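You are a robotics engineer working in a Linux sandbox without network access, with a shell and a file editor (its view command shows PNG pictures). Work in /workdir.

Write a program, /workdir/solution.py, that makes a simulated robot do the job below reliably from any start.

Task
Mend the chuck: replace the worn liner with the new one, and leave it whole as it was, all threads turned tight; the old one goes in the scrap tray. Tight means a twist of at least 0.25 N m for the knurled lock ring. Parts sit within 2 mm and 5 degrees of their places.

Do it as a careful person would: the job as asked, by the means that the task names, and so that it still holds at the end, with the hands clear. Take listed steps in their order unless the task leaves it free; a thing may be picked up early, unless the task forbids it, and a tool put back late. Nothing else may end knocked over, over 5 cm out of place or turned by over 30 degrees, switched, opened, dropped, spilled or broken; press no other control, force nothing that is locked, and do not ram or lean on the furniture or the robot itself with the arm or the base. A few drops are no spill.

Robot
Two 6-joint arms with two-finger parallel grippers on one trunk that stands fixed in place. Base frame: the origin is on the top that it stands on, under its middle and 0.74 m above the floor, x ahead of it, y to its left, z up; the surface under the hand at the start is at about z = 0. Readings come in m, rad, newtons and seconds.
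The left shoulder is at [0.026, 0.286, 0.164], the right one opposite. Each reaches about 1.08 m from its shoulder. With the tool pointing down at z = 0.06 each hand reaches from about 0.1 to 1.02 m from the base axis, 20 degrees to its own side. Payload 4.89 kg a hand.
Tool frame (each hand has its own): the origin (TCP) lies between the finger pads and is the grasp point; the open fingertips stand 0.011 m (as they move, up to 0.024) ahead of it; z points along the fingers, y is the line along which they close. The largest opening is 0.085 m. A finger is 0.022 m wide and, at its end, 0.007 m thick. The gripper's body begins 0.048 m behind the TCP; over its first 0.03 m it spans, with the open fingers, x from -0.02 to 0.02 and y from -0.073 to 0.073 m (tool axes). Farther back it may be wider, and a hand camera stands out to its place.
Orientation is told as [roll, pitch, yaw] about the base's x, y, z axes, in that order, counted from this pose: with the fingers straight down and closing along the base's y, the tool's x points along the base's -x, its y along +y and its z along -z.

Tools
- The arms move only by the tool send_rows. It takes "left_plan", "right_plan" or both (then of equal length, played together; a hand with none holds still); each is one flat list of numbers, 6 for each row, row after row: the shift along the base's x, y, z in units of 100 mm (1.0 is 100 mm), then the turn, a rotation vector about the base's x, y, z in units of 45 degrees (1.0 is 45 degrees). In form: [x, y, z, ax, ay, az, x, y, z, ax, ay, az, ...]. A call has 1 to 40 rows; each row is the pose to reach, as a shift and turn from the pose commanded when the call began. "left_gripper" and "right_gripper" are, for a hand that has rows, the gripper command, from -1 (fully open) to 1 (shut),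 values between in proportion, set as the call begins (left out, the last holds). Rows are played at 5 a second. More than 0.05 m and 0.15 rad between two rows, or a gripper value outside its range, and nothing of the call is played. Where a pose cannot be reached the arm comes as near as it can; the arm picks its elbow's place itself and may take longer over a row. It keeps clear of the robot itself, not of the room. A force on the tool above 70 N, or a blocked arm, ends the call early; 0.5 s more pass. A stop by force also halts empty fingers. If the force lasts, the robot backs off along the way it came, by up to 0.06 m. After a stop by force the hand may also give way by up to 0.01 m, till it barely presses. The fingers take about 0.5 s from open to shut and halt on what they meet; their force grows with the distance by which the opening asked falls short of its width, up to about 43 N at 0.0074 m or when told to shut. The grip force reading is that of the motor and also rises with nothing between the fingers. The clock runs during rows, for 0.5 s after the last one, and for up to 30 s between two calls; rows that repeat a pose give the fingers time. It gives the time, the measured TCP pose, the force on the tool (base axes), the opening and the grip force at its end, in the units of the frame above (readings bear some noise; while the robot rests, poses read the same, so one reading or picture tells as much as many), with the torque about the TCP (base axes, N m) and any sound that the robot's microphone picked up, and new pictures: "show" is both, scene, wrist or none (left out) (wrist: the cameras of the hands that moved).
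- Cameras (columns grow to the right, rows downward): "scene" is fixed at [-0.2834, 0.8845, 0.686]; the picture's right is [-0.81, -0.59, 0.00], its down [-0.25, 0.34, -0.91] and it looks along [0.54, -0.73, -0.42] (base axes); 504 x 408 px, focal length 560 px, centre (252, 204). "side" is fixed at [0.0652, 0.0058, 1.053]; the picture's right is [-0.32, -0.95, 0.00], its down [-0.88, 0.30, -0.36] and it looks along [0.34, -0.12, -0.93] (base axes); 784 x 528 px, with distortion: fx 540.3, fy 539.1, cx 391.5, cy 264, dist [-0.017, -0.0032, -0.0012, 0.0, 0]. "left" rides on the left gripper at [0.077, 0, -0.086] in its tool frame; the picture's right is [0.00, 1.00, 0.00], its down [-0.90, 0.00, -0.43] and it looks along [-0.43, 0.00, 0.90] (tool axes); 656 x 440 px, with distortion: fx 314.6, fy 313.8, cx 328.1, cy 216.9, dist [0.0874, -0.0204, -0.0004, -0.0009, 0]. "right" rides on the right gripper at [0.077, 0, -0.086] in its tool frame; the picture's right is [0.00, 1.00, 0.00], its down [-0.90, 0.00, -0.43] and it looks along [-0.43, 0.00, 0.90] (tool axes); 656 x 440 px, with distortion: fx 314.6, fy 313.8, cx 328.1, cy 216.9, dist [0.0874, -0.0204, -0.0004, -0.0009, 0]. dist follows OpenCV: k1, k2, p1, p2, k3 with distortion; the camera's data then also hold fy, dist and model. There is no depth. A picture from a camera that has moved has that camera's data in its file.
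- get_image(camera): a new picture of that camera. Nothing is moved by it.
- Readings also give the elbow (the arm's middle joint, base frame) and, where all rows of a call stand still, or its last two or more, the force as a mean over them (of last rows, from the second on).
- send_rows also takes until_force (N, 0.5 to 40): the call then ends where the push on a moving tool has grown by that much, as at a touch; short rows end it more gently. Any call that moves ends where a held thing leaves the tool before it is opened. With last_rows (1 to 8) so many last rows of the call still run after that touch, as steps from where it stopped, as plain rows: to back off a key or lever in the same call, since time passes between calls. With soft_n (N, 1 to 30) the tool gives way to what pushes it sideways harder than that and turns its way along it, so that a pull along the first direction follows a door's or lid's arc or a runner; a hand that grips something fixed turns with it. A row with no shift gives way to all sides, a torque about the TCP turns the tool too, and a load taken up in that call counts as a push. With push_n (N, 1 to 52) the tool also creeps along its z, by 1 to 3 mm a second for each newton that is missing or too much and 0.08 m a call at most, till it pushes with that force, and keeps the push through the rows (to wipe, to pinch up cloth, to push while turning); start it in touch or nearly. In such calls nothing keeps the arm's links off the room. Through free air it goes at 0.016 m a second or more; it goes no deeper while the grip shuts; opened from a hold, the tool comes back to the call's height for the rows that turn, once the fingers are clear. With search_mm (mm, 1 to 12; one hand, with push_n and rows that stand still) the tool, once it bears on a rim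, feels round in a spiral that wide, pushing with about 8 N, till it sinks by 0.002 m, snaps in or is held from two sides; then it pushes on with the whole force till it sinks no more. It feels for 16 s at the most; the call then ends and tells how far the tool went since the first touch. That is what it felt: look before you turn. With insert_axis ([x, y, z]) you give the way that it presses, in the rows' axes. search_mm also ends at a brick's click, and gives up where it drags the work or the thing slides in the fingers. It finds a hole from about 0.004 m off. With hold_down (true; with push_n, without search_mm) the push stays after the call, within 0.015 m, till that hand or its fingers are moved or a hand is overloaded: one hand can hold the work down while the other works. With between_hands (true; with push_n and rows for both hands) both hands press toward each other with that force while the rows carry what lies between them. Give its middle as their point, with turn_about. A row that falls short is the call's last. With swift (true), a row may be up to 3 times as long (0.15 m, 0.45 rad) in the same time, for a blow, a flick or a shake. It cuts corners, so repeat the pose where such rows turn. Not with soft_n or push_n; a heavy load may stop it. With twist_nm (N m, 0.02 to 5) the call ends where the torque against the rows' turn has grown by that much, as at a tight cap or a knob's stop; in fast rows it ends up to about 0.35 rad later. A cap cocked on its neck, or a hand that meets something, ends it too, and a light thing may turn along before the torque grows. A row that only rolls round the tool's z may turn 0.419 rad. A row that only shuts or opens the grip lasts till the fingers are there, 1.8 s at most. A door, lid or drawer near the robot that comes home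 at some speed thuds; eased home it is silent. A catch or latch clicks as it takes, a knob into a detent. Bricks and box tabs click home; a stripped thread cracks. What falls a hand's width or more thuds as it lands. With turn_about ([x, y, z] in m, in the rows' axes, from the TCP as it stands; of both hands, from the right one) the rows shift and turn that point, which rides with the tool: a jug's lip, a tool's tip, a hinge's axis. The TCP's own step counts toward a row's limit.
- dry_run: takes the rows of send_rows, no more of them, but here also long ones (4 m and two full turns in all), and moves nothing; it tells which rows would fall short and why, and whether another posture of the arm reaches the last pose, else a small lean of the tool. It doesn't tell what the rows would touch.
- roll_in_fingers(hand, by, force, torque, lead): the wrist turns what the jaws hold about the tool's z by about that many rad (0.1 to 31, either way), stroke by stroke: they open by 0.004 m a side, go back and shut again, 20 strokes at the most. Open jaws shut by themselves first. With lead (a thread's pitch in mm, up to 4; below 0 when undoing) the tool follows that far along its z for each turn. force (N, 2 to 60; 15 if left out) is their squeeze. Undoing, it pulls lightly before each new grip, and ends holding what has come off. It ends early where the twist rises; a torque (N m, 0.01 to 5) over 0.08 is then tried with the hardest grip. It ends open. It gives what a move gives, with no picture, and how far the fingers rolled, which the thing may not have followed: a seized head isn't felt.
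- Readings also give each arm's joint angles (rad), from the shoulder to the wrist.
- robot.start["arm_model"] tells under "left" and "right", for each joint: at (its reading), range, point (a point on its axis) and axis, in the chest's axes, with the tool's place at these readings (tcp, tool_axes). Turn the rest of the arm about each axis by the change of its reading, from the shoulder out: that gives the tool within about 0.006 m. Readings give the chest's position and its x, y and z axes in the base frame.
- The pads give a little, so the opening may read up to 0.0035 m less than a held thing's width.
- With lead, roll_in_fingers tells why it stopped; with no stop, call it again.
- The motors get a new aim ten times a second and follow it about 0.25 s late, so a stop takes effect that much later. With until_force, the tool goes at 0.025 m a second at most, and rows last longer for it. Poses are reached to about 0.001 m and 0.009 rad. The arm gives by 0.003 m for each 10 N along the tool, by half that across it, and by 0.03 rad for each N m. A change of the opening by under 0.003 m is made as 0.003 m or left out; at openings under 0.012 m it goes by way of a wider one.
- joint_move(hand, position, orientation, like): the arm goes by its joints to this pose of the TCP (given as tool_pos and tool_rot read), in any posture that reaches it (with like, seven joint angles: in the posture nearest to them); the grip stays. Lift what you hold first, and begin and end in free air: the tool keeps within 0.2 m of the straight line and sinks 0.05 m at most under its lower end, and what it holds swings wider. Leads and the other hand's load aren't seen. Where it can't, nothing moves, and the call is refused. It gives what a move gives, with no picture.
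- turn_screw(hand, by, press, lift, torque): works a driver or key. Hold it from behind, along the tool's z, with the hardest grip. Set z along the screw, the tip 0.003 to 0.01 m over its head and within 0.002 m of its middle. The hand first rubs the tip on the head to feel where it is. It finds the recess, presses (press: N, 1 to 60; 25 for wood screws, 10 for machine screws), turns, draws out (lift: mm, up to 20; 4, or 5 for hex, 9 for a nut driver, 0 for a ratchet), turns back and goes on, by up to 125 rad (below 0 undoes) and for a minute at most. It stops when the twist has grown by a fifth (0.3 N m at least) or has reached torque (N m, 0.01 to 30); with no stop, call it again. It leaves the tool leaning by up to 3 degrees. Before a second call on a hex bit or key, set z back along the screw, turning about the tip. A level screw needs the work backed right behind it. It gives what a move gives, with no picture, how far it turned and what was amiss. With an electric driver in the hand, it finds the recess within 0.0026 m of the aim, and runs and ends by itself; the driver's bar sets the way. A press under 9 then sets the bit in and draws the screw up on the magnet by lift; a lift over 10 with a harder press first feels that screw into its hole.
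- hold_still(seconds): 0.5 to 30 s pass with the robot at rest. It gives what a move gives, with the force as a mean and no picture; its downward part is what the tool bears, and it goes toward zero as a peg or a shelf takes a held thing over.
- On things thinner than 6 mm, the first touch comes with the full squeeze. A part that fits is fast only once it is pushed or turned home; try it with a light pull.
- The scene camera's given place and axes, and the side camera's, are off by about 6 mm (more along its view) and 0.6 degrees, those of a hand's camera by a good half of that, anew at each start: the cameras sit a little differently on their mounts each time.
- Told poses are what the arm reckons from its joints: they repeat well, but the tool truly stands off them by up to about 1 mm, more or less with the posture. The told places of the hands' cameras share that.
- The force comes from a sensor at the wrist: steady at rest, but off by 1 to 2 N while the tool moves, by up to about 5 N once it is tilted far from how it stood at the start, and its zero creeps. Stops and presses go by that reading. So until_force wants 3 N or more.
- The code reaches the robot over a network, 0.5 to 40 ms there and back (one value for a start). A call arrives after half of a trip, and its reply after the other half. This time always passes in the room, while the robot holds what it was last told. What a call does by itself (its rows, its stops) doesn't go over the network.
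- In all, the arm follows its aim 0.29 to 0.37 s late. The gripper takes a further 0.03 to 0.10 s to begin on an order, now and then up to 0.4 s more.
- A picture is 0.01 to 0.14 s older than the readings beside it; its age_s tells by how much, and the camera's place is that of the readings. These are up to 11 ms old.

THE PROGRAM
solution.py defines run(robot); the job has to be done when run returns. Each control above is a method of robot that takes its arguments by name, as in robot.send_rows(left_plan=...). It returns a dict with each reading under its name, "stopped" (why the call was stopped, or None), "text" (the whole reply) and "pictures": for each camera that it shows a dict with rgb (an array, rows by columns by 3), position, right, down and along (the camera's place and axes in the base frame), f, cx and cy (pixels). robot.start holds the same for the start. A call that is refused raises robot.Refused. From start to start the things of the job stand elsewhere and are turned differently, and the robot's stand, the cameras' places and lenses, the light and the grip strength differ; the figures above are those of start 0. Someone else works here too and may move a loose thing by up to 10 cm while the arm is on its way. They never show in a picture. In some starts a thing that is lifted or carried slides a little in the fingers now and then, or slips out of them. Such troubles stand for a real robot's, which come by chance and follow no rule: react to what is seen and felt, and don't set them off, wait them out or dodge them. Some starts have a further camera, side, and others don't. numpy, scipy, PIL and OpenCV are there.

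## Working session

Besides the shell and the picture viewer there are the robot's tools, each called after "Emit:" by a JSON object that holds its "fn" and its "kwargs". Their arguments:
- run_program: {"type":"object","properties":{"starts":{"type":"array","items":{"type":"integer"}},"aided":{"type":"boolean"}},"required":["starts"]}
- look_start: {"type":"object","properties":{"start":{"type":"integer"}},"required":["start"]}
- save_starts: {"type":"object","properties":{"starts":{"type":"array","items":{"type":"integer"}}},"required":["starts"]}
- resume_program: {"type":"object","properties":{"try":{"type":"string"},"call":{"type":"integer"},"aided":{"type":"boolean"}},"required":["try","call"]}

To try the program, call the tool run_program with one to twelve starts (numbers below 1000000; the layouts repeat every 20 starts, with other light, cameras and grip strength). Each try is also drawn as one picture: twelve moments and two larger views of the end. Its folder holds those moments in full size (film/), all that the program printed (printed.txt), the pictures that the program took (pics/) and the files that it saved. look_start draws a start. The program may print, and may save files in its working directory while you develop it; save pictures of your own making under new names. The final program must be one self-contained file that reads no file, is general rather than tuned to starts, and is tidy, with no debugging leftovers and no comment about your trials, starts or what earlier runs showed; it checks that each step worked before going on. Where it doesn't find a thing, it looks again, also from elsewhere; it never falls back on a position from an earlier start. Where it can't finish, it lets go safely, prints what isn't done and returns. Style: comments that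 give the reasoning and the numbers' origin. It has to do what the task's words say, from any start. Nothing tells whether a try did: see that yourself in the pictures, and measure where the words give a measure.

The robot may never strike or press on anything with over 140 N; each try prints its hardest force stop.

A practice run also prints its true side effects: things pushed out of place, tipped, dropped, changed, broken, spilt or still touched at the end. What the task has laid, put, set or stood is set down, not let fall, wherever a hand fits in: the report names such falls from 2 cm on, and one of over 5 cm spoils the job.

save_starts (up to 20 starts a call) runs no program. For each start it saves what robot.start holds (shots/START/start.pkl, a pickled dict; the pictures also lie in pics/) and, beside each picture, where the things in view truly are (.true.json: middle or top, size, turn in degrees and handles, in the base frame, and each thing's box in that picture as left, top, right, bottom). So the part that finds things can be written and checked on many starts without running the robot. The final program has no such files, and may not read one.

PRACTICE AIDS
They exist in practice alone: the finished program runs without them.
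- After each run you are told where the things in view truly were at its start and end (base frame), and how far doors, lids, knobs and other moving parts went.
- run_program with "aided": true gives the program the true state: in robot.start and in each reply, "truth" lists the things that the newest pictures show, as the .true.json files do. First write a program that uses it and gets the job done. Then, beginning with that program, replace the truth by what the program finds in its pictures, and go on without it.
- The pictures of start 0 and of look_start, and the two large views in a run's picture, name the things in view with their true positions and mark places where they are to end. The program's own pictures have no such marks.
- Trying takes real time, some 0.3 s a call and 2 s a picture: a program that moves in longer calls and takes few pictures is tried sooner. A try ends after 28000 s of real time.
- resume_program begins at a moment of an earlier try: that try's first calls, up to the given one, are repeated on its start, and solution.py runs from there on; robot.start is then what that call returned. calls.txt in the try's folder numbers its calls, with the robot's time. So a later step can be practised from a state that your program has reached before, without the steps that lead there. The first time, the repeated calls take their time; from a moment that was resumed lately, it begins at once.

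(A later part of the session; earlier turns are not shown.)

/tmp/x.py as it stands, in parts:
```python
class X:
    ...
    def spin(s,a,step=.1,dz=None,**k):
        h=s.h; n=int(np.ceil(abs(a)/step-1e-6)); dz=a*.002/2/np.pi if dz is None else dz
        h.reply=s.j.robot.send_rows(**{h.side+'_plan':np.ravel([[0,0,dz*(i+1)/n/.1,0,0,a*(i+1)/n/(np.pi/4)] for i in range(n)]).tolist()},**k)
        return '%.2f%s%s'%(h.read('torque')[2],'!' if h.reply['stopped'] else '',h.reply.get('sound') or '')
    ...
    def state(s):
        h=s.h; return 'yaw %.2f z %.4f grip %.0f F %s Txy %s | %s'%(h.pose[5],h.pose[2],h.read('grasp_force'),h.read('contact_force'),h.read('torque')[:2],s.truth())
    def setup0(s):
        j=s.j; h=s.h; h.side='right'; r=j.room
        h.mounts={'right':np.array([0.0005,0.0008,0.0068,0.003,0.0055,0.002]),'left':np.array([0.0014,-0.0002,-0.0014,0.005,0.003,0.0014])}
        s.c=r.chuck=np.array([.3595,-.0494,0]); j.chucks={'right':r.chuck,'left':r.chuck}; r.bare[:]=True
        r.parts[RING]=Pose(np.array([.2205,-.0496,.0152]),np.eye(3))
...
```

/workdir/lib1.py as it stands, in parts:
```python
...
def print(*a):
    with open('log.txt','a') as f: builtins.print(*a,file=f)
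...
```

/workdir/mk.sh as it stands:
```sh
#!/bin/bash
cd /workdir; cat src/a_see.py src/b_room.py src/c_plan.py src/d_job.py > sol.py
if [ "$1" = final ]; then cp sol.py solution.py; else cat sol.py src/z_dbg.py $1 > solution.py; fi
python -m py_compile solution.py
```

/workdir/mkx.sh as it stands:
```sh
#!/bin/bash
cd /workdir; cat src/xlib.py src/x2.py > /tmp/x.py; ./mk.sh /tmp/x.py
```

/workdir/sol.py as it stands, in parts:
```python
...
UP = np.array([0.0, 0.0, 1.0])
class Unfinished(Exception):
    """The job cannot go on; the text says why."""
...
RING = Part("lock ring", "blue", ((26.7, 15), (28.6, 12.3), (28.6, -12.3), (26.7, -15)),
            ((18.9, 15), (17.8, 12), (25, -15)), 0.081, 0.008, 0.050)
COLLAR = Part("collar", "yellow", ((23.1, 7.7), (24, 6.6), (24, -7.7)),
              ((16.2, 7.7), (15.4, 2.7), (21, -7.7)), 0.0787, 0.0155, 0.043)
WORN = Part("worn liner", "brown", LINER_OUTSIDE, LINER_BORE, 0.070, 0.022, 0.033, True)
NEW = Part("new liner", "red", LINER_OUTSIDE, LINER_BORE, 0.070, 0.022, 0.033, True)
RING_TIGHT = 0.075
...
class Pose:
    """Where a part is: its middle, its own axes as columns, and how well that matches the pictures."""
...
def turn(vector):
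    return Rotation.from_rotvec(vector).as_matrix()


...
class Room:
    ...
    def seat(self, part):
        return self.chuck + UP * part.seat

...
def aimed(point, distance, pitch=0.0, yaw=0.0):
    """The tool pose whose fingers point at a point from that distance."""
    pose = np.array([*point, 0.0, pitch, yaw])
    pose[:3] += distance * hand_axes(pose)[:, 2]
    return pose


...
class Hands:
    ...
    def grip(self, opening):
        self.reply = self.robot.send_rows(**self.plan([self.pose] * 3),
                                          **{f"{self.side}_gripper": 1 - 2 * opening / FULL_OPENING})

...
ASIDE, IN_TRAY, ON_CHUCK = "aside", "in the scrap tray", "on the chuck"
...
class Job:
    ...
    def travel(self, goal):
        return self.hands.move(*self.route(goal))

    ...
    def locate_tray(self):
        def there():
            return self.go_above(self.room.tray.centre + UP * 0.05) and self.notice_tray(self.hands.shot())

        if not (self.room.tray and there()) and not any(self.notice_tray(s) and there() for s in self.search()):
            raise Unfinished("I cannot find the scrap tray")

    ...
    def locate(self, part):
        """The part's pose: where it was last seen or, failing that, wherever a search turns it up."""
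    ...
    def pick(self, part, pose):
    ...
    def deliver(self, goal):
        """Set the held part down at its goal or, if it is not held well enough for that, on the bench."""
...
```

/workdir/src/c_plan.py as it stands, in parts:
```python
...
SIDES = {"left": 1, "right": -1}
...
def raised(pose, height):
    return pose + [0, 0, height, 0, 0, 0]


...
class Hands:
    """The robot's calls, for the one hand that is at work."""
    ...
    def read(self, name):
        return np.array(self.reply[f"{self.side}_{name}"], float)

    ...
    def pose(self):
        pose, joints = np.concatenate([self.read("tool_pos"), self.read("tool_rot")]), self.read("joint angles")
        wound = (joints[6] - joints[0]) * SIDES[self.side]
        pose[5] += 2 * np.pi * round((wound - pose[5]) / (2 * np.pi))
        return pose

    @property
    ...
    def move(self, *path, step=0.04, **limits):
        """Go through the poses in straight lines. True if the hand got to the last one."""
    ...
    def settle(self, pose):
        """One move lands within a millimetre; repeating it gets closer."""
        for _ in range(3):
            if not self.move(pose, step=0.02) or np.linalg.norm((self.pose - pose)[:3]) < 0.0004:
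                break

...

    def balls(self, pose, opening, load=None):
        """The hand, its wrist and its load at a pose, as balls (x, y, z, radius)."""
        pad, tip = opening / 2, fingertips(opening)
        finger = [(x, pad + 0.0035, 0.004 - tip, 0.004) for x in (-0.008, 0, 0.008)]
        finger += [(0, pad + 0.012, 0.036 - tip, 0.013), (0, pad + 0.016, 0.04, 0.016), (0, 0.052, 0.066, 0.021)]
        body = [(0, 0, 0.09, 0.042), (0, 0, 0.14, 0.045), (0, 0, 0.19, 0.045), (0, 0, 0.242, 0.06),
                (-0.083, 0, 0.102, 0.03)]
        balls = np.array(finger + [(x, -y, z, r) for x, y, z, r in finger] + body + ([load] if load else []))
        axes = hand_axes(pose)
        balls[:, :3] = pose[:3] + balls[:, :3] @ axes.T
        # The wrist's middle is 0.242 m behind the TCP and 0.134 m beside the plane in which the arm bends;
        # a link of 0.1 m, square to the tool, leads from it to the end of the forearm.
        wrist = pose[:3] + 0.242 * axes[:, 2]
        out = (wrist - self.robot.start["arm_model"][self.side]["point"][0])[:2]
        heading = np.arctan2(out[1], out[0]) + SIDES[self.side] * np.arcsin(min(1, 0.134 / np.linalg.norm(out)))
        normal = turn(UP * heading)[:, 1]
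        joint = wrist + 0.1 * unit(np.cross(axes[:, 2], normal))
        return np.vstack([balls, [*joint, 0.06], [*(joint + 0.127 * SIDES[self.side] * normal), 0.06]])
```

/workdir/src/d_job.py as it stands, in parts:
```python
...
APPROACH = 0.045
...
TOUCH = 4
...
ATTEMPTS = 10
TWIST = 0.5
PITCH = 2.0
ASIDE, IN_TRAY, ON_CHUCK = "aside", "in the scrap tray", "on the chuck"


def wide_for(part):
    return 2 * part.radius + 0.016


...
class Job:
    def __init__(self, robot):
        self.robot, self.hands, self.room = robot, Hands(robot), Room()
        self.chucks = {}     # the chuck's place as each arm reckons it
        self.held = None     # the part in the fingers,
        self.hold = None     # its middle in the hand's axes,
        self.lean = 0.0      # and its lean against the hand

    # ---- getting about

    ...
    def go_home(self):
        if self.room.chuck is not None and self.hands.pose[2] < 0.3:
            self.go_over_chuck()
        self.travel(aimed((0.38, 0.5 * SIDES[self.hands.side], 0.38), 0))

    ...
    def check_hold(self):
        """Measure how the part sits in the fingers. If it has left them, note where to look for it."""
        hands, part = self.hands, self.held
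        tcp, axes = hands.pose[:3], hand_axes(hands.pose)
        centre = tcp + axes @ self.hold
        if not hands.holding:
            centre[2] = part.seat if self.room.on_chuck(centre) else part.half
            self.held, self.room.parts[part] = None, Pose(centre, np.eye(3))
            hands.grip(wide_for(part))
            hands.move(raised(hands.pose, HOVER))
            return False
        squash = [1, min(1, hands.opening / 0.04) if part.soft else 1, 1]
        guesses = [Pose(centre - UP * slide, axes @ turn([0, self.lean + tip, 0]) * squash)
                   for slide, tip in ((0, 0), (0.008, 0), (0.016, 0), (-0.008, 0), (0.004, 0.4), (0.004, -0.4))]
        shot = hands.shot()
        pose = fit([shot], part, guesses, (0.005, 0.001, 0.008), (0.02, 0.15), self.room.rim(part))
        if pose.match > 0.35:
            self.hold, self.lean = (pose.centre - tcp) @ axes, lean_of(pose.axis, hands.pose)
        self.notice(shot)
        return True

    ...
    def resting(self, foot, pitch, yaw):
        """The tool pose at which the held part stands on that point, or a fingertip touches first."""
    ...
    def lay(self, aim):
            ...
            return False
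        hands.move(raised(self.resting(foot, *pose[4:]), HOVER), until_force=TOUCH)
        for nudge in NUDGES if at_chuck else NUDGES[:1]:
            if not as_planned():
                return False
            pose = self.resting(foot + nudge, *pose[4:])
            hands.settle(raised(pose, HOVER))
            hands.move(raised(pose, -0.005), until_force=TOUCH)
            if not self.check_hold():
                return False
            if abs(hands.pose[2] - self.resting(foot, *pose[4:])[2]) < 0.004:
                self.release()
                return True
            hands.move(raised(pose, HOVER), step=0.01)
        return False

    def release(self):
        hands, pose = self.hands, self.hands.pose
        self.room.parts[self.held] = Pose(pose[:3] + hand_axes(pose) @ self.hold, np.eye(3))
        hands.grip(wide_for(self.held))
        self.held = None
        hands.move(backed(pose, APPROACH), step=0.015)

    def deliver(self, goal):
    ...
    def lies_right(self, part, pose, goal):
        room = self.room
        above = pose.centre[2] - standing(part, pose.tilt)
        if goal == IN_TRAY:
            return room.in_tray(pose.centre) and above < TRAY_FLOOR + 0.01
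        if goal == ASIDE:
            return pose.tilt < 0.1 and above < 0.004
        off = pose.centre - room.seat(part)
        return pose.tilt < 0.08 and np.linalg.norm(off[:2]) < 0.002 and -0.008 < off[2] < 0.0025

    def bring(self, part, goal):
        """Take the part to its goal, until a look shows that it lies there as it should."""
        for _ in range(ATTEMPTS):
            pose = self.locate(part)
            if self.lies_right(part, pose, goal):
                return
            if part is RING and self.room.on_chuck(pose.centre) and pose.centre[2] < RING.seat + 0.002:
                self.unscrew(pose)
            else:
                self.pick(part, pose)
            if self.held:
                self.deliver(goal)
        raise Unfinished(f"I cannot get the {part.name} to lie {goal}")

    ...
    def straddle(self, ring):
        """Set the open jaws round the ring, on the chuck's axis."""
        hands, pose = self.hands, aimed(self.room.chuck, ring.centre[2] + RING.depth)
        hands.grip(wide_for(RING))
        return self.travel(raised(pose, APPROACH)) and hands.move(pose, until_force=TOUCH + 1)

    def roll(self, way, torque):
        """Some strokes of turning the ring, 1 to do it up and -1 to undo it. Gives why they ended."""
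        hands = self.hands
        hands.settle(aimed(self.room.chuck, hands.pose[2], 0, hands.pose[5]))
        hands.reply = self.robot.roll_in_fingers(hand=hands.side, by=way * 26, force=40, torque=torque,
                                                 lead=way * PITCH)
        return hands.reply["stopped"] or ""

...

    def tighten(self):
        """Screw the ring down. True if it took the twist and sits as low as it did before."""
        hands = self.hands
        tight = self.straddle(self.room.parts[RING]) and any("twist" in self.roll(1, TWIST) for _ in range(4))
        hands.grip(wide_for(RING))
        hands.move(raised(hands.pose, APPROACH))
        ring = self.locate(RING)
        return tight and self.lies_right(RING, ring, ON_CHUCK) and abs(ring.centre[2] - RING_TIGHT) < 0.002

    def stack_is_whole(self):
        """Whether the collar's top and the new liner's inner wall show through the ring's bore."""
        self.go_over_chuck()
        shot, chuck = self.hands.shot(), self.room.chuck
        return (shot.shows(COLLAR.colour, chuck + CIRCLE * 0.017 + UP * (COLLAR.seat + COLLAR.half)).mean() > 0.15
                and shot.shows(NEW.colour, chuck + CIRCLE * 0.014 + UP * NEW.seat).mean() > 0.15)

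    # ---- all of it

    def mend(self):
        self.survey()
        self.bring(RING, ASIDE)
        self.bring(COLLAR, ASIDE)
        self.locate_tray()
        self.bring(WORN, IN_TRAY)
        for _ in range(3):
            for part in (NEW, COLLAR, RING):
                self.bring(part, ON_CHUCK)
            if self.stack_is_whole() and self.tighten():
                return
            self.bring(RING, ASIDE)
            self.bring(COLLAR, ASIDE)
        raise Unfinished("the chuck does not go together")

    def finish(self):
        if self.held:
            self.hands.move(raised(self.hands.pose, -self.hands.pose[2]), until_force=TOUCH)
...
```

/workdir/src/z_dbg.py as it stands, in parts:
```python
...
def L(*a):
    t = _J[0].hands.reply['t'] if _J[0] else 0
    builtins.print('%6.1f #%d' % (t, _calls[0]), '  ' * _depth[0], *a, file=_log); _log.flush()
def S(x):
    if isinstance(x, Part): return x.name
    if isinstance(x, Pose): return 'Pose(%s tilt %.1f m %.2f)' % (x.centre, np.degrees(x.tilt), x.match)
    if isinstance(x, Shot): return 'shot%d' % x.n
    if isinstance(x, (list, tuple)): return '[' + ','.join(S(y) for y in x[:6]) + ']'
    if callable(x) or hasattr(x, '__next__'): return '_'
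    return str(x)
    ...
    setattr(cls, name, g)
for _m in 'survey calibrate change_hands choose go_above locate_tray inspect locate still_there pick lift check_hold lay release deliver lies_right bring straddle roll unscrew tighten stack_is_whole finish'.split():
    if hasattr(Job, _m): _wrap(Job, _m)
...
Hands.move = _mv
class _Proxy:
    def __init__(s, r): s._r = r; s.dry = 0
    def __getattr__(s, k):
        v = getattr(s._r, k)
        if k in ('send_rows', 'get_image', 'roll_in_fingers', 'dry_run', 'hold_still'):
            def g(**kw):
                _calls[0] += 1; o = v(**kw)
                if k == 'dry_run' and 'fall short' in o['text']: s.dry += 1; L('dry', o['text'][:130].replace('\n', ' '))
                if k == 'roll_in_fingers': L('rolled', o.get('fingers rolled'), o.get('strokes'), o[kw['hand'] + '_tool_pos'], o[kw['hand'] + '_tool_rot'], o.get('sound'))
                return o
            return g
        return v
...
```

```bash
cd /workdir; cat > src/x2.py <<'E'

def run(robot):
    x=X(robot); h=x.h; j=x.j; x.setup0(); r=j.room
    r.tray=Pose(np.array([.2618,-.2636,0]),turn(UP*np.radians(-73)))
    h.grip(.06); h.reply=robot.hold_still(seconds=1); print(h.reply.get('sound'))
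    r.parts[WORN]=Pose(np.array([.262,-.263,.016]),np.eye(3))
    p=j.locate(WORN); print(S(p))
    if REPICK:
        j.pick(WORN,p); j.deliver(IN_TRAY); print(S(j.locate(WORN)))
REPICK=False
E
./mkx.sh
```

```text
(no output)
```

Emit:
{"fn": "resume_program", "kwargs": {"try": "012_start0", "call": 127, "aided": true}}

```text
start 0: the program ran to its end; ended at 333 s after 39 calls; force stops 0; side effects: none; picture: runs/051_start0/film.png
truly, at the start (base frame, m): new liner middle [0.352, 0.097, 0.012], turned -57.0 degrees; brass collar middle [0.36, -0.05, 0.079], turned -90.0 degrees; knurled lock ring middle [0.36, -0.05, 0.075], turned -90.0 degrees; worn liner middle [0.36, -0.05, 0.07], turned -90.0 degrees; scrap tray top [0.263, -0.264, 0.004], turned -73.0 degrees; leaflet middle [0.586, 0.064, 0.133], turned -90.0 degrees; lotion bottle middle [0.67, -0.52, 0.072], turned -110.0 degrees; lotion bottle middle [0.71, -0.595, 0.072], turned -96.0 degrees; lotion bottle middle [0.64, -0.65, 0.072], turned -82.0 degrees
truly, at the end (base frame, m): new liner middle [0.352, 0.097, 0.012], turned -57.0 degrees; brass collar middle [0.402, -0.222, 0.008], turned -87.0 degrees; knurled lock ring middle [0.221, -0.05, 0.015], turned -89.0 degrees; worn liner middle [0.36, -0.049, 0.07], turned -90.0 degrees; scrap tray top [0.263, -0.264, 0.004], turned -73.0 degrees; scrap tray middle [0.263, -0.264, 0.018], turned -73.0 degrees; leaflet middle [0.586, 0.064, 0.133], turned -90.0 degrees; lotion bottle middle [0.67, -0.52, 0.072], turned -110.0 degrees; lotion bottle middle [0.64, -0.65, 0.072], turned -82.0 degrees
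None
Pose([ 0.3596 -0.0496  0.0685] tilt 0.7 m 0.81)
```

```bash
cd /workdir; sed -i 's/REPICK=False/REPICK=True/' src/x2.py; ./mkx.sh
```

```text
(no output)
```

Emit:
{"fn": "resume_program", "kwargs": {"try": "012_start0", "call": 127, "aided": true}}

```text
start 0: the program ran to its end; ended at 376 s after 85 calls; force stops 0; side effects: none; picture: runs/052_start0/film.png
truly, at the start (base frame, m): new liner middle [0.352, 0.097, 0.012], turned -57.0 degrees; brass collar middle [0.36, -0.05, 0.079], turned -90.0 degrees; knurled lock ring middle [0.36, -0.05, 0.075], turned -90.0 degrees; worn liner middle [0.36, -0.05, 0.07], turned -90.0 degrees; scrap tray top [0.263, -0.264, 0.004], turned -73.0 degrees; leaflet middle [0.586, 0.064, 0.133], turned -90.0 degrees; lotion bottle middle [0.67, -0.52, 0.072], turned -110.0 degrees; lotion bottle middle [0.71, -0.595, 0.072], turned -96.0 degrees; lotion bottle middle [0.64, -0.65, 0.072], turned -82.0 degrees
truly, at the end (base frame, m): new liner middle [0.352, 0.097, 0.012], turned -57.0 degrees; brass collar middle [0.402, -0.222, 0.008], turned -87.0 degrees; knurled lock ring middle [0.221, -0.05, 0.015], turned -89.0 degrees; worn liner middle [0.263, -0.263, 0.016], turned -105.0 degrees; scrap tray top [0.267, -0.265, 0.004], turned -73.0 degrees; scrap tray middle [0.267, -0.265, 0.018], turned -73.0 degrees; leaflet middle [0.586, 0.064, 0.133], turned -90.0 degrees
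None
Pose([ 0.359  -0.0501  0.0695] tilt 1.2 m 0.77)
Pose([ 0.2628 -0.2622  0.0145] tilt 2.0 m 0.87)
```

```bash
cd /workdir; cat > src/x2.py <<'E'

def run(robot):
    x=X(robot); h=x.h; j=x.j; x.setup0(); r=j.room
    r.tray=Pose(np.array([.2618,-.2636,0]),turn(UP*np.radians(17)))
    r.parts[WORN]=Pose(r.seat(WORN),np.eye(3))
    j.locate_tray()
    for _ in range(3):
        if not j.held: j.pick(WORN,j.locate(WORN))
    j.travel(aimed(r.tray.centre,.14)); print(h.holding,x.state())
    h.grip(.06); j.held=None; h.reply=robot.hold_still(seconds=1); print(h.reply.get('sound'))
    r.parts[WORN]=Pose(r.tray.centre+UP*.016,np.eye(3))
    p=j.locate(WORN); print(S(p))
    if REPICK:
        j.pick(WORN,p); j.deliver(IN_TRAY); print(S(j.locate(WORN)))
REPICK=False
E
./mkx.sh
```

```text
(no output)
```

Emit:
{"fn": "resume_program", "kwargs": {"try": "012_start0", "call": 108, "aided": true}}

```text
start 0: the program ran to its end; ended at 296 s after 29 calls; force stops 0; side effects: ck worn was dropped, not set down; picture: runs/053_start0/film.png
truly, at the start (base frame, m): new liner middle [0.352, 0.097, 0.012], turned -57.0 degrees; brass collar middle [0.36, -0.05, 0.079], turned -90.0 degrees; knurled lock ring middle [0.36, -0.05, 0.075], turned -90.0 degrees; worn liner middle [0.36, -0.05, 0.07], turned -90.0 degrees; scrap tray top [0.263, -0.264, 0.004], turned -73.0 degrees; leaflet middle [0.586, 0.064, 0.133], turned -90.0 degrees; lotion bottle middle [0.67, -0.52, 0.072], turned -110.0 degrees; lotion bottle middle [0.71, -0.595, 0.072], turned -96.0 degrees; lotion bottle middle [0.64, -0.65, 0.072], turned -82.0 degrees
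truly, at the end (base frame, m): new liner middle [0.352, 0.097, 0.012], turned -57.0 degrees; brass collar middle [0.395, -0.205, 0.008], turned -90.0 degrees; knurled lock ring middle [0.221, -0.05, 0.015], turned -89.0 degrees; worn liner middle [0.261, -0.263, 0.016], turned -82.0 degrees; scrap tray top [0.263, -0.264, 0.004], turned -73.0 degrees; scrap tray middle [0.263, -0.264, 0.018], turned -73.0 degrees; leaflet middle [0.586, 0.064, 0.133], turned -90.0 degrees
True yaw 0.00 z 0.1394 grip 6 F [-0.5 -0.4 -0.5] Txy [ 0.05 -0.08] | llar -90 z0.008 ring -89 z0.015
None
Pose([ 0.2612 -0.2618  0.014 ] tilt 2.0 m 0.88)
```

```bash
cd /workdir; sed -i 's/REPICK=False/REPICK=True/' src/x2.py; ./mkx.sh
```

```text
(no output)
```

Emit:
{"fn": "resume_program", "kwargs": {"try": "012_start0", "call": 108, "aided": true}}

```text
start 0: the program ran to its end; ended at 324 s after 56 calls; force stops 0; side effects: none; picture: runs/054_start0/film.png
truly, at the start (base frame, m): new liner middle [0.352, 0.097, 0.012], turned -57.0 degrees; brass collar middle [0.36, -0.05, 0.079], turned -90.0 degrees; knurled lock ring middle [0.36, -0.05, 0.075], turned -90.0 degrees; worn liner middle [0.36, -0.05, 0.07], turned -90.0 degrees; scrap tray top [0.263, -0.264, 0.004], turned -73.0 degrees; leaflet middle [0.586, 0.064, 0.133], turned -90.0 degrees; lotion bottle middle [0.67, -0.52, 0.072], turned -110.0 degrees; lotion bottle middle [0.71, -0.595, 0.072], turned -96.0 degrees; lotion bottle middle [0.64, -0.65, 0.072], turned -82.0 degrees
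truly, at the end (base frame, m): new liner middle [0.352, 0.097, 0.012], turned -57.0 degrees; brass collar middle [0.395, -0.205, 0.008], turned -90.0 degrees; knurled lock ring middle [0.221, -0.05, 0.015], turned -89.0 degrees; worn liner middle [0.262, -0.264, 0.016], turned -90.0 degrees; scrap tray top [0.263, -0.263, 0.004], turned -73.0 degrees; scrap tray middle [0.263, -0.263, 0.018], turned -73.0 degrees; leaflet middle [0.586, 0.064, 0.133], turned -90.0 degrees
True yaw 0.00 z 0.1396 grip 6 F [-0.3 -0.3 -0.6] Txy [ 0.02 -0.04] | llar -90 z0.008 ring -89 z0.015
None
Pose([ 0.2621 -0.2624  0.0146] tilt 1.9 m 0.88)
Pose([ 0.2624 -0.2639  0.0135] tilt 2.0 m 0.87)
```

```bash
cd /workdir; python - <<'E'
import re
p='src/d_job.py'; s=open(p).read()
def rep(a,b,cnt=1):
    global s
    assert s.count(a)==cnt,(a,s.count(a)); s=s.replace(a,b)
rep('''PITCH = 2.0
''','''PITCH = 2.0
SWING = 2.7
FIRM, SLIPPING = 0.049, 0.052
RUNS = 20
''')
rep('''        self.lean = 0.0      # and its lean against the hand
''','''        self.lean = 0.0      # and its lean against the hand
        self.fallen = set()  # parts that slipped out and have not been set down since
''')
rep('''            self.held, self.room.parts[part] = None, Pose(centre, np.eye(3))
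''','''            self.held, self.room.parts[part] = None, Pose(centre, np.eye(3))
            self.fallen.add(part)
''')
rep('''        hands.grip(wide_for(self.held))
        self.held = None
''','''        hands.grip(wide_for(self.held))
        self.fallen.discard(self.held)
        self.held = None
''')
rep('''            if not self.check_hold():
                return False
            if abs(hands.pose[2] - self.resting(foot, *pose[4:])[2]) < 0.004:
                self.release()
                return True
''','''            if not (hands.holding and abs(hands.pose[2] - pose[2]) < 0.003):
                if not self.check_hold():
                    return False
                pose = self.resting(foot + nudge, *pose[4:])
            if abs(hands.pose[2] - pose[2]) < 0.004:
                self.release()
                return True
''')
rep('''        off = pose.centre - room.seat(part)
        return pose.tilt < 0.08 and np.linalg.norm(off[:2]) < 0.002 and -0.008 < off[2] < 0.0025
''','''        off = pose.centre + (pose.axis - UP) * part.half - room.seat(part)
        return pose.tilt < 0.15 and np.linalg.norm(off[:2]) < 0.0025 and -0.011 < off[2] < 0.0025
''')
rep('''        for _ in range(ATTEMPTS):
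            pose = self.locate(part)
            if self.lies_right(part, pose, goal):
                return
''','''        for attempt in range(ATTEMPTS):
            pose = self.locate(part)
            fell_there = part in self.fallen and goal != ASIDE and attempt < ATTEMPTS // 2
            if self.lies_right(part, pose, goal) and not fell_there:
                return
''')
a=s.index('    def tighten(self):'); b=s.index('    def stack_is_whole')
s=s[:a]+'''    def tighten(self):
        """Screw the ring down. True once it has taken the twist and is seen to sit as low as it did before."""
        hands = self.hands
        for _ in range(3):
            stopped = self.straddle(self.room.parts[RING]) and any("twist" in self.roll(1, TWIST) for _ in range(4))
            hands.grip(wide_for(RING))
            hands.move(raised(hands.pose, APPROACH))
            ring = self.locate(RING)
            if not self.lies_right(RING, ring, ON_CHUCK):
                break
            if stopped and ring.centre[2] < RING_TIGHT + 0.0015:
                return True
        return False

    def regrip(self, wound, opening):
        """Grip the mounted ring anew, with the wrist wound so far from the middle of its range."""
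        hands = self.hands
        hands.grip(wide_for(RING))
        hands.settle(aimed(self.room.chuck, RING_TIGHT + RING.depth, 0, hands.unwound + wound))
        hands.grip(opening)

    def bed_in(self):
        """Back the ring off and run it down again, until it also resists being undone."""
        hands = self.hands
        if not self.straddle(self.room.parts[RING]):
            return
        for _ in range(RUNS):
            self.regrip(-SWING, FIRM)
            if hands.spin([0.05, 0.1, 0.15, 0.15, 0.15]) < -TWIST:
                break
            hands.spin(np.linspace(0, 3, 9)[1:])
            self.regrip(SWING, SLIPPING)
            hands.spin(np.linspace(0, -2 * SWING, 15)[1:])

'''+s[b:]
a=s.index('    def mend(self):')
s=s[:a]+'''    def take_apart(self):
        self.bring(RING, ASIDE)
        self.bring(COLLAR, ASIDE)

    def scrap(self):
        self.locate_tray()
        self.bring(WORN, IN_TRAY)

    def put_together(self):
        for attempt in range(3):
            if attempt:
                self.take_apart()
            for part in (NEW, COLLAR, RING):
                self.bring(part, ON_CHUCK)
            if self.stack_is_whole() and self.tighten():
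                return
        raise Unfinished("the parts do not go together")

    def make_fast(self):
        self.bed_in()
        if not self.tighten():
            raise Unfinished("the lock ring does not take the twist")

    def finish(self):
        if self.held:
            self.hands.move(raised(self.hands.pose, -self.hands.pose[2]), until_force=TOUCH)
            self.release()
        self.go_home()


def run(robot):
    job = Job(robot)
    steps = [("find the chuck", job.survey), ("take it apart", job.take_apart), ("scrap the worn liner", job.scrap),
             ("put it together with the new liner", job.put_together), ("tighten the lock ring", job.make_fast),
             ("see that the worn liner is still in the scrap tray", job.scrap)]
    try:
        while steps:
            steps[0][1]()
            del steps[0]
        print("Done: the new liner is in, the lock ring is tight and the worn liner lies in the scrap tray.")
    except (Unfinished, robot.Refused) as reason:
        print(f"Stopped: {reason}. Not done: {'; '.join(name for name, _ in steps)}.")
    job.finish()
'''
open(p,'w').write(s)

p='src/c_plan.py'; s=open(p).read()
rep('''        pose, joints = np.concatenate([self.read("tool_pos"), self.read("tool_rot")]), self.read("joint angles")
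        wound = (joints[6] - joints[0]) * SIDES[self.side]
        pose[5] += 2 * np.pi * round((wound - pose[5]) / (2 * np.pi))
        return pose
''','''        pose = np.concatenate([self.read("tool_pos"), self.read("tool_rot")])
        wound = self.unwound + self.read("joint angles")[6] * SIDES[self.side]
        pose[5] += 2 * np.pi * round((wound - pose[5]) / (2 * np.pi))
        return pose

    @property
    def unwound(self):
        """The upright hand's yaw with its last joint at zero, the middle of its range."""
        return -self.read("joint angles")[0] * SIDES[self.side]
''')
rep('''    def balls(self''','''    def spin(self, angles):
        """Turn the hand about the upright through these angles. Gives the twist on it at the end."""
        rows = [[0, 0, 0, 0, 0, angle / (np.pi / 4)] for angle in angles]
        self.reply = self.robot.send_rows(**{f"{self.side}_plan": np.ravel(rows).tolist()})
        return self.read("torque")[2]

    def balls(self''')
open(p,'w').write(s)

p='src/z_dbg.py'; s=open(p).read()
rep("tighten stack_is_whole","tighten bed_in stack_is_whole")
rep('''class _Proxy:''','''_spin = Hands.spin
def _sp(self, angles):
    r = _spin(self, angles); t = [q for q in self.reply.get('truth') or [] if 'ring' in q['name']]
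    L('spin %.2f -> %.2f' % (angles[-1], r), self.pose, 'grip', self.read('grasp_force'), 'F', self.read('contact_force'), (self.reply['stopped'] or '')[:80], self.reply.get('sound') or '')
    return r
Hands.spin = _sp
class _Proxy:''')
open(p,'w').write(s)
E
./mk.sh
```

```text
(no output)
```

Emit:
{"fn": "run_program", "kwargs": {"starts": [5,11,3,16,2,17], "aided": true}}

```text
start 5: the program ran to its end; ended at 1162 s after 698 calls; force stops 0; side effects: none; picture: runs/055_start5/film.png
truly, at the start (base frame, m): new liner middle [-0.004, 0.194, 0.012], turned 65.0 degrees; brass collar middle [0.21, 0.0, 0.079], turned -90.0 degrees; knurled lock ring middle [0.21, 0.0, 0.075], turned -90.0 degrees; worn liner middle [0.21, 0.0, 0.07], turned -90.0 degrees; scrap tray top [0.193, -0.197, 0.004], turned -61.0 degrees; leaflet middle [0.451, 0.051, 0.133], turned -96.0 degrees; lotion bottle middle [0.52, -0.47, 0.072], turned -110.0 degrees
truly, at the end (base frame, m): new liner middle [0.21, 0.0, 0.07], turned 125.0 degrees; brass collar middle [0.21, -0.001, 0.078], turned -103.0 degrees; knurled lock ring middle [0.21, 0.0, 0.075], turned 163.0 degrees; worn liner middle [0.192, -0.196, 0.016], turned -90.0 degrees; scrap tray top [0.193, -0.197, 0.004], turned -61.0 degrees; lotion bottle middle [0.52, -0.47, 0.072], turned -110.0 degrees; lotion bottle middle [0.49, -0.6, 0.072], turned -82.0 degrees; lotion bottle middle [0.56, -0.545, 0.072], turned -96.0 degrees
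Done: the new liner is in, the lock ring is tight and the worn liner lies in the scrap tray.
calls 698 shots 91 real 1758

start 11: the program ran to its end; ended at 587 s after 698 calls; force stops 0; side effects: none; picture: runs/055_start11/film.png
truly, at the start (base frame, m): new liner middle [0.177, 0.261, 0.012], turned -139.0 degrees; brass collar middle [0.21, 0.1, 0.079], turned -90.0 degrees; knurled lock ring middle [0.21, 0.1, 0.075], turned -90.0 degrees; worn liner middle [0.21, 0.1, 0.07], turned -90.0 degrees; scrap tray top [0.131, -0.096, 0.004], turned -101.0 degrees; leaflet middle [0.4, -0.012, 0.133], turned -94.0 degrees; scrap tray middle [0.131, -0.096, 0.018], turned -101.0 degrees
truly, at the end (base frame, m): new liner middle [0.21, 0.1, 0.07], turned -146.0 degrees; brass collar middle [0.048, 0.035, 0.024], turned 112.0 degrees; knurled lock ring middle [0.068, 0.119, 0.015], turned -96.0 degrees; worn liner middle [0.131, -0.096, 0.016], turned -90.0 degrees; scrap tray top [0.131, -0.096, 0.004], turned -101.0 degrees; lotion bottle middle [0.49, -0.5, 0.072], turned -82.0 degrees; lotion bottle middle [0.56, -0.445, 0.072], turned -96.0 degrees; lotion bottle middle [0.52, -0.37, 0.072], turned -110.0 degrees
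Stopped: I find no place to set the collar down. Not done: put it together with the new liner; tighten the lock ring; see that the worn liner is still in the scrap tray.
calls 698 shots 106 real 1195

start 3: the program ran to its end; ended at 1193 s after 676 calls; force stops 0; side effects: none; picture: runs/055_start3/film.png
truly, at the start (base frame, m): new liner middle [0.461, 0.1, 0.012], turned -45.0 degrees; brass collar middle [0.36, 0.1, 0.079], turned -90.0 degrees; knurled lock ring middle [0.36, 0.1, 0.075], turned -90.0 degrees; worn liner middle [0.36, 0.1, 0.07], turned -90.0 degrees; scrap tray top [0.342, -0.07, 0.004], turned -115.0 degrees; leaflet middle [0.635, 0.134, 0.133], turned -88.0 degrees; scrap tray middle [0.342, -0.07, 0.018], turned -115.0 degrees; lotion bottle middle [0.67, -0.37, 0.072], turned -110.0 degrees; lotion bottle middle [0.71, -0.445, 0.072], turned -96.0 degrees
truly, at the end (base frame, m): new liner middle [0.36, 0.1, 0.07], turned -50.0 degrees; brass collar middle [0.36, 0.099, 0.078], turned 4.0 degrees; knurled lock ring middle [0.36, 0.1, 0.075], turned 168.0 degrees; worn liner middle [0.341, -0.069, 0.016], turned -90.0 degrees; scrap tray top [0.342, -0.07, 0.004], turned -115.0 degrees; lotion bottle middle [0.64, -0.5, 0.072], turned -82.0 degrees; lotion bottle middle [0.67, -0.37, 0.072], turned -110.0 degrees
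Done: the new liner is in, the lock ring is tight and the worn liner lies in the scrap tray.
calls 676 shots 123 real 1733

start 16: the program ran to its end; ended at 1062 s after 549 calls; force stops 0; side effects: none; picture: runs/055_start16/film.png
truly, at the start (base frame, m): new liner middle [0.491, 0.022, 0.012], turned 40.0 degrees; brass collar middle [0.36, 0.1, 0.079], turned -90.0 degrees; knurled lock ring middle [0.36, 0.1, 0.075], turned -90.0 degrees; worn liner middle [0.36, 0.1, 0.07], turned -90.0 degrees; scrap tray top [0.441, -0.145, 0.004], turned -57.0 degrees; scrap tray middle [0.441, -0.145, 0.018], turned -57.0 degrees; leaflet middle [0.68, 0.015, 0.133], turned -103.0 degrees; lotion bottle middle [0.67, -0.37, 0.072], turned -110.0 degrees; lotion bottle middle [0.71, -0.445, 0.072], turned -96.0 degrees
truly, at the end (base frame, m): new liner middle [0.36, 0.1, 0.07], turned 33.0 degrees; brass collar middle [0.36, 0.099, 0.078], turned -101.0 degrees; knurled lock ring middle [0.36, 0.1, 0.075], turned 160.0 degrees; worn liner middle [0.439, -0.146, 0.016], turned -90.0 degrees; scrap tray top [0.441, -0.145, 0.004], turned -57.0 degrees; lotion bottle middle [0.64, -0.5, 0.072], turned -82.0 degrees; lotion bottle middle [0.67, -0.37, 0.072], turned -110.0 degrees
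Done: the new liner is in, the lock ring is tight and the worn liner lies in the scrap tray.
calls 549 shots 77 real 1571

start 2: the program ran to its end; ended at 1063 s after 548 calls; force stops 0; side effects: none; picture: runs/055_start2/film.png
truly, at the start (base frame, m): new liner middle [0.242, 0.117, 0.012], turned -34.0 degrees; brass collar middle [0.31, -0.05, 0.079], turned -90.0 degrees; knurled lock ring middle [0.31, -0.05, 0.075], turned -90.0 degrees; worn liner middle [0.31, -0.05, 0.07], turned -90.0 degrees; scrap tray top [0.294, -0.226, 0.004], turned -61.0 degrees; lotion bottle middle [0.62, -0.52, 0.072], turned -110.0 degrees; leaflet middle [0.593, -0.104, 0.133], turned -105.0 degrees; lotion bottle middle [0.66, -0.595, 0.072], turned -96.0 degrees; lotion bottle middle [0.59, -0.65, 0.072], turned -82.0 degrees; scrap tray middle [0.294, -0.226, 0.018], turned -61.0 degrees
truly, at the end (base frame, m): new liner middle [0.31, -0.05, 0.07], turned -37.0 degrees; brass collar middle [0.31, -0.051, 0.078], turned -88.0 degrees; knurled lock ring middle [0.31, -0.05, 0.075], turned 162.0 degrees; worn liner middle [0.294, -0.223, 0.016], turned -90.0 degrees; scrap tray top [0.294, -0.226, 0.004], turned -61.0 degrees; lotion bottle middle [0.62, -0.52, 0.072], turned -110.0 degrees; lotion bottle middle [0.59, -0.65, 0.072], turned -82.0 degrees; lotion bottle middle [0.66, -0.595, 0.072], turned -96.0 degrees
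Done: the new liner is in, the lock ring is tight and the worn liner lies in the scrap tray.
calls 548 shots 80 real 1554

start 17: the program ran to its end; ended at 804 s after 395 calls; force stops 2, the hardest at 70 N; side effects: none; picture: runs/055_start17/film.png
truly, at the start (base frame, m): new liner middle [0.209, 0.187, 0.012], turned 82.0 degrees; brass collar middle [0.26, 0.05, 0.079], turned -90.0 degrees; knurled lock ring middle [0.26, 0.05, 0.075], turned -90.0 degrees; worn liner middle [0.26, 0.05, 0.07], turned -90.0 degrees; scrap tray top [0.236, -0.209, 0.004], turned -74.0 degrees; leaflet middle [0.493, 0.068, 0.133], turned -87.0 degrees; lotion bottle middle [0.57, -0.42, 0.072], turned -110.0 degrees; lotion bottle middle [0.61, -0.495, 0.072], turned -96.0 degrees; scrap tray middle [0.236, -0.209, 0.018], turned -74.0 degrees; lotion bottle middle [0.54, -0.55, 0.072], turned -82.0 degrees
truly, at the end (base frame, m): new liner middle [0.26, 0.05, 0.07], turned 76.0 degrees; brass collar middle [0.26, 0.049, 0.078], turned -97.0 degrees; knurled lock ring middle [0.26, 0.05, 0.075], turned 150.0 degrees; worn liner middle [0.235, -0.209, 0.016], turned -90.0 degrees; scrap tray top [0.236, -0.209, 0.004], turned -74.0 degrees; lotion bottle middle [0.54, -0.55, 0.072], turned -82.0 degrees; lotion bottle middle [0.57, -0.42, 0.072], turned -110.0 degrees; lotion bottle middle [0.61, -0.495, 0.072], turned -96.0 degrees
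Done: the new liner is in, the lock ring is tight and the worn liner lies in the scrap tray.
calls 395 shots 75 real 1171
```

```bash
cd /workdir; sed -n '/> bed_in/,$p' runs/055_start16/log.txt | grep "spin\|move\|rolled" | sed 's/  */ /g' | cut -c1-170 | head -24; echo; sed -n '/> bed_in/,$p' runs/055_start17/log.txt | grep "spin\|move\|rolled" | sed 's/  */ /g' | cut -c1-220 | head -30
```

```text
 529.5 #270 move left [0.3595 0.1005 0.0823 0. 0. 0. ] -> [ 0.3604 0.1007 0.0828 -0.004 0.003 0.002 ] F [-0.3 0.3 1.1] True 
 540.6 #275 spin 0.15 -> 0.04 [ 0.359 0.1 0.0833 0. 0. -3.056 ] grip 26.3 F [-0.1 -0.6 1.2] 
 542.8 #276 spin 3.00 -> 0.02 [ 0.3612 0.1003 0.0842 0. -0.002 -0.049 ] grip 26.4 F [4.7 0.7 3.5] 
 557.9 #282 spin -5.40 -> 0.31 [ 0.3598 0.1002 0.0827 0. 0.005 -3.1962] grip 18.6 F [ 0.5 -0.6 0.3] 
 566.9 #288 spin 0.15 -> -0.05 [ 0.3603 0.1002 0.0829 -0.003 0.005 -3.063 ] grip 33.1 F [ 1. -2.1 0.6] 
 569.1 #289 spin 3.00 -> -0.05 [ 0.3602 0.0998 0.0838 -0.002 0.007 -0.058 ] grip 33.1 F [ 0.2 -1.6 1.5] 
 583.2 #295 spin -5.40 -> 0.17 [ 0.359 0.1002 0.0834 0.002 0.004 -3.1902] grip 18.5 F [-0.2 -0.9 0.8] 
 591.4 #301 spin 0.15 -> -0.13 [ 0.3597 0.1001 0.0833 0. 0.005 -3.058 ] grip 29.6 F [ 0.1 -2. 1. ] 
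 593.6 #302 spin 3.00 -> -0.05 [ 0.3607 0.0999 0.0842 0. 0.005 -0.054 ] grip 29.7 F [ 2.5 -1.2 2.6] 
 606.9 #308 spin -5.40 -> 0.20 [ 0.3588 0.1001 0.0832 -0.002 0.004 -3.1982] grip 18.3 F [-0.2 -0.1 1.4] 
 614.4 #314 spin 0.15 -> -0.22 [ 0.3588 0.1 0.0832 0. 0.002 -3.072 ] grip 32.9 F [-6.2 -1.4 4.4] 
 616.6 #315 spin 3.00 -> -0.05 [ 0.3612 0.1 0.0842 0.002 -0.005 -0.059 ] grip 32.7 F [ 4.5 -2.9 1.4] 
 630.0 #321 spin -5.40 -> 0.55 [ 0.3607 0.1001 0.083 -0.004 -0.004 -3.1962] grip 19.0 F [2.1 0.7 0.9] 
 637.5 #327 spin 0.15 -> -0.26 [ 0.3595 0.1001 0.0831 0.001 -0.002 -3.07 ] grip 32.3 F [-1.7 -4.7 0.6] 
 639.7 #328 spin 3.00 -> -0.04 [ 0.3606 0.0998 0.0841 0. -0.003 -0.058 ] grip 31.5 F [ 3.7 -5.5 0.6] 
 653.0 #334 spin -5.40 -> 0.25 [ 0.3596 0.1002 0.0829 0.004 0.004 -3.2002] grip 19.6 F [-1.4 -1. 1. ] 
 658.5 #338 spin 0.15 -> 0.02 [ 0.3593 0.1 0.0837 0. 0.002 -3.056 ] grip 30.5 F [-0.8 -1.9 0.5] 
 660.7 #339 spin 3.00 -> -0.03 [ 0.3611 0.1 0.0844 0.002 -0.004 -0.056 ] grip 31.0 F [ 3.4 -5.7 0.4] 
 674.1 #345 spin -5.40 -> 0.35 [ 0.3592 0.1001 0.0823 0. 0.002 -3.1962] grip 18.1 F [ 0.4 -3.4 0.7] 
 681.6 #351 spin 0.15 -> 0.01 [ 0.3591 0.1 0.0837 0.004 -0.007 -3.056 ] grip 28.4 F [-1.5 -4.4 3.8] 
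 683.8 #352 spin 3.00 -> -0.05 [ 0.3611 0.1001 0.0845 0.002 -0.009 -0.061 ] grip 28.8 F [ 5. -2.7 3.5] 
 697.8 #358 spin -5.40 -> -0.17 [ 0.3593 0.1003 0.083 -0.002 -0.003 -3.2132] grip 18.7 F [ 1. -1.5 0.8] 
 703.4 #362 spin 0.15 -> -0.10 [ 0.3594 0.1003 0.0831 0.001 -0.002 -3.061 ] grip 28.7 F [-0.5 -0.1 0.6] 
 705.7 #363 spin 3.00 -> -0.04 [ 0.3605 0.1001 0.084 0.002 -0.005 -0.061 ] grip 29.0 F [ 4.4 -5.6 0.5] 

 545.4 #265 move left [0.2594 0.0498 0.0827 0. 0. 0. ] -> [ 0.2593 0.0502 0.0829 -0.002 -0.002 -0.003 ] F [-0.1 0.3 0. ] True 
 558.0 #271 spin 0.15 -> 0.05 [ 0.2592 0.0499 0.0827 -0.003 0. -3.3042] grip 34.1 F [-1.1 3.4 4.4] 
 560.3 #272 spin 3.00 -> 0.05 [ 0.2613 0.0495 0.0836 0. -0.004 -0.298 ] grip 34.2 F [5.9 3.3 4.9] 
 574.7 #278 spin -5.40 -> 0.24 [ 0.2604 0.0497 0.0822 0.005 -0.003 -3.4452] grip 19.5 F [1.6 0.3 3.4] 
 582.9 #284 spin 0.15 -> 0.01 [ 0.2595 0.0498 0.0826 -0.002 0.009 -3.3072] grip 34.0 F [-0.3 -3.4 0.4] 
 585.3 #285 spin 3.00 -> -0.07 [ 0.2607 0.0494 0.0835 0.002 0.004 -0.302 ] grip 33.9 F [1.5 2.1 4.6] 
 596.6 #289 spin -5.40 -> 0.09 [ 0.2596 0.0498 0.0825 0. 0.002 -3.4492] grip 22.1 F [-0.1 -5.3 0.1] 
 603.2 #294 spin 0.15 -> 0.03 [ 0.2593 0.0496 0.0832 -0.002 0.002 -3.3022] grip 34.6 F [-1.2 3. 4.2] 
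 605.4 #295 spin 3.00 -> -0.05 [ 0.261 0.0495 0.0842 0. -0.004 -0.3 ] grip 34.3 F [ 5.1 -6.9 -0.3] 
 619.5 #301 spin -5.40 -> 0.44 [ 0.259 0.05 0.0821 -0.002 -0.001 -3.4452] grip 22.5 F [-1.5 1.7 -0.5] 
 626.7 #306 spin 0.15 -> 0.02 [ 0.2593 0.0499 0.083 -0.002 -0.002 -3.3012] grip 34.1 F [ 0.4 -1.1 0. ] 
 628.9 #307 spin 3.00 -> -0.02 [ 0.2613 0.0494 0.0839 0. -0.003 -0.3 ] grip 33.9 F [ 5. -5.5 -0.1] 
 642.3 #312 spin -5.40 -> 0.45 [ 0.2589 0.05 0.0822 -0.002 0. -3.4442] grip 25.5 F [-0.2 1.4 -0.2] 
 650.5 #318 spin 0.15 -> 0.00 [ 0.2601 0.0499 0.0831 0. 0. -3.3042] grip 34.5 F [ 0.8 -2.7 0. ] 
 652.7 #319 spin 3.00 -> -0.07 [ 0.2603 0.0497 0.0841 0. 0. -0.3 ] grip 34.9 F [ 2.8 -1.1 1.7] 
 666.5 #325 spin -5.40 -> 0.14 [ 0.2608 0.0498 0.0825 -0.003 0.004 -2.867 ] grip 22.0 F [0.4 0.2 1.7] stopped in row 14 (left hand): the force on the tool passed its limit at 70 N (t 
 674.9 #331 spin 0.15 -> 0.04 [ 0.2596 0.0497 0.0829 0. 0. -3.3072] grip 33.6 F [-3.2 -0.6 6.3] 
 677.1 #332 spin 3.00 -> 0.04 [ 0.2605 0.0495 0.0838 -0.002 -0.005 -0.304 ] grip 35.0 F [ 1.5 -3.6 2.4] 
 690.9 #338 spin -5.40 -> 0.20 [ 0.2605 0.0496 0.0821 -0.002 0.009 -2.95 ] grip 22.7 F [0.1 1.2 0.1] stopped in row 14 (left hand): the force on the tool passed its limit at 70 N (t 
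 697.1 #342 spin 0.15 -> -0.26 [ 0.259 0.0499 0.0832 0.002 -0.002 -3.3182] grip 32.1 F [-0.2 1.4 -0.6] 
 699.3 #343 spin 3.00 -> -0.03 [ 0.2609 0.0493 0.0842 0.002 -0.005 -0.3 ] grip 32.5 F [ 6.4 -2.8 -0.1] 
 713.9 #349 spin -5.40 -> 0.11 [ 0.2598 0.0498 0.0825 0. 0.002 -3.4542] grip 19.7 F [-1.4 2.3 1.1] 
 722.1 #355 spin 0.15 -> -0.19 [ 0.2601 0.0496 0.0834 0. -0.007 -3.3092] grip 33.9 F [ 1.6 -2.5 -0.4] 
 724.6 #356 spin 3.00 -> -0.04 [ 0.26 0.0496 0.0844 0.002 -0.007 -0.302 ] grip 33.6 F [2.1 3. 3.7] 
 738.8 #362 spin -5.40 -> 0.33 [ 0.2592 0.05 0.0825 -0.002 -0.002 -3.4492] grip 17.7 F [-1.7 2.7 -0.5] 
 747.0 #368 spin 0.15 -> -1.20 [ 0.2583 0.0499 0.0827 0.002 -0.002 -3.3302] grip 34.6 F [-1.6 -0.4 -0.4] 
 757.7 #371 move left [0.2594 0.0498 0.0827 0. 0. 0. ] -> [ 0.2594 0.0497 0.0831 -0.004 0.002 -0.007 ] F [-0.1 0.1 0. ] True 
 758.7 #373 rolled 0.0 2 [0.2598, 0.0496, 0.0841] [-0.002, 0.0, -0.037] None
```

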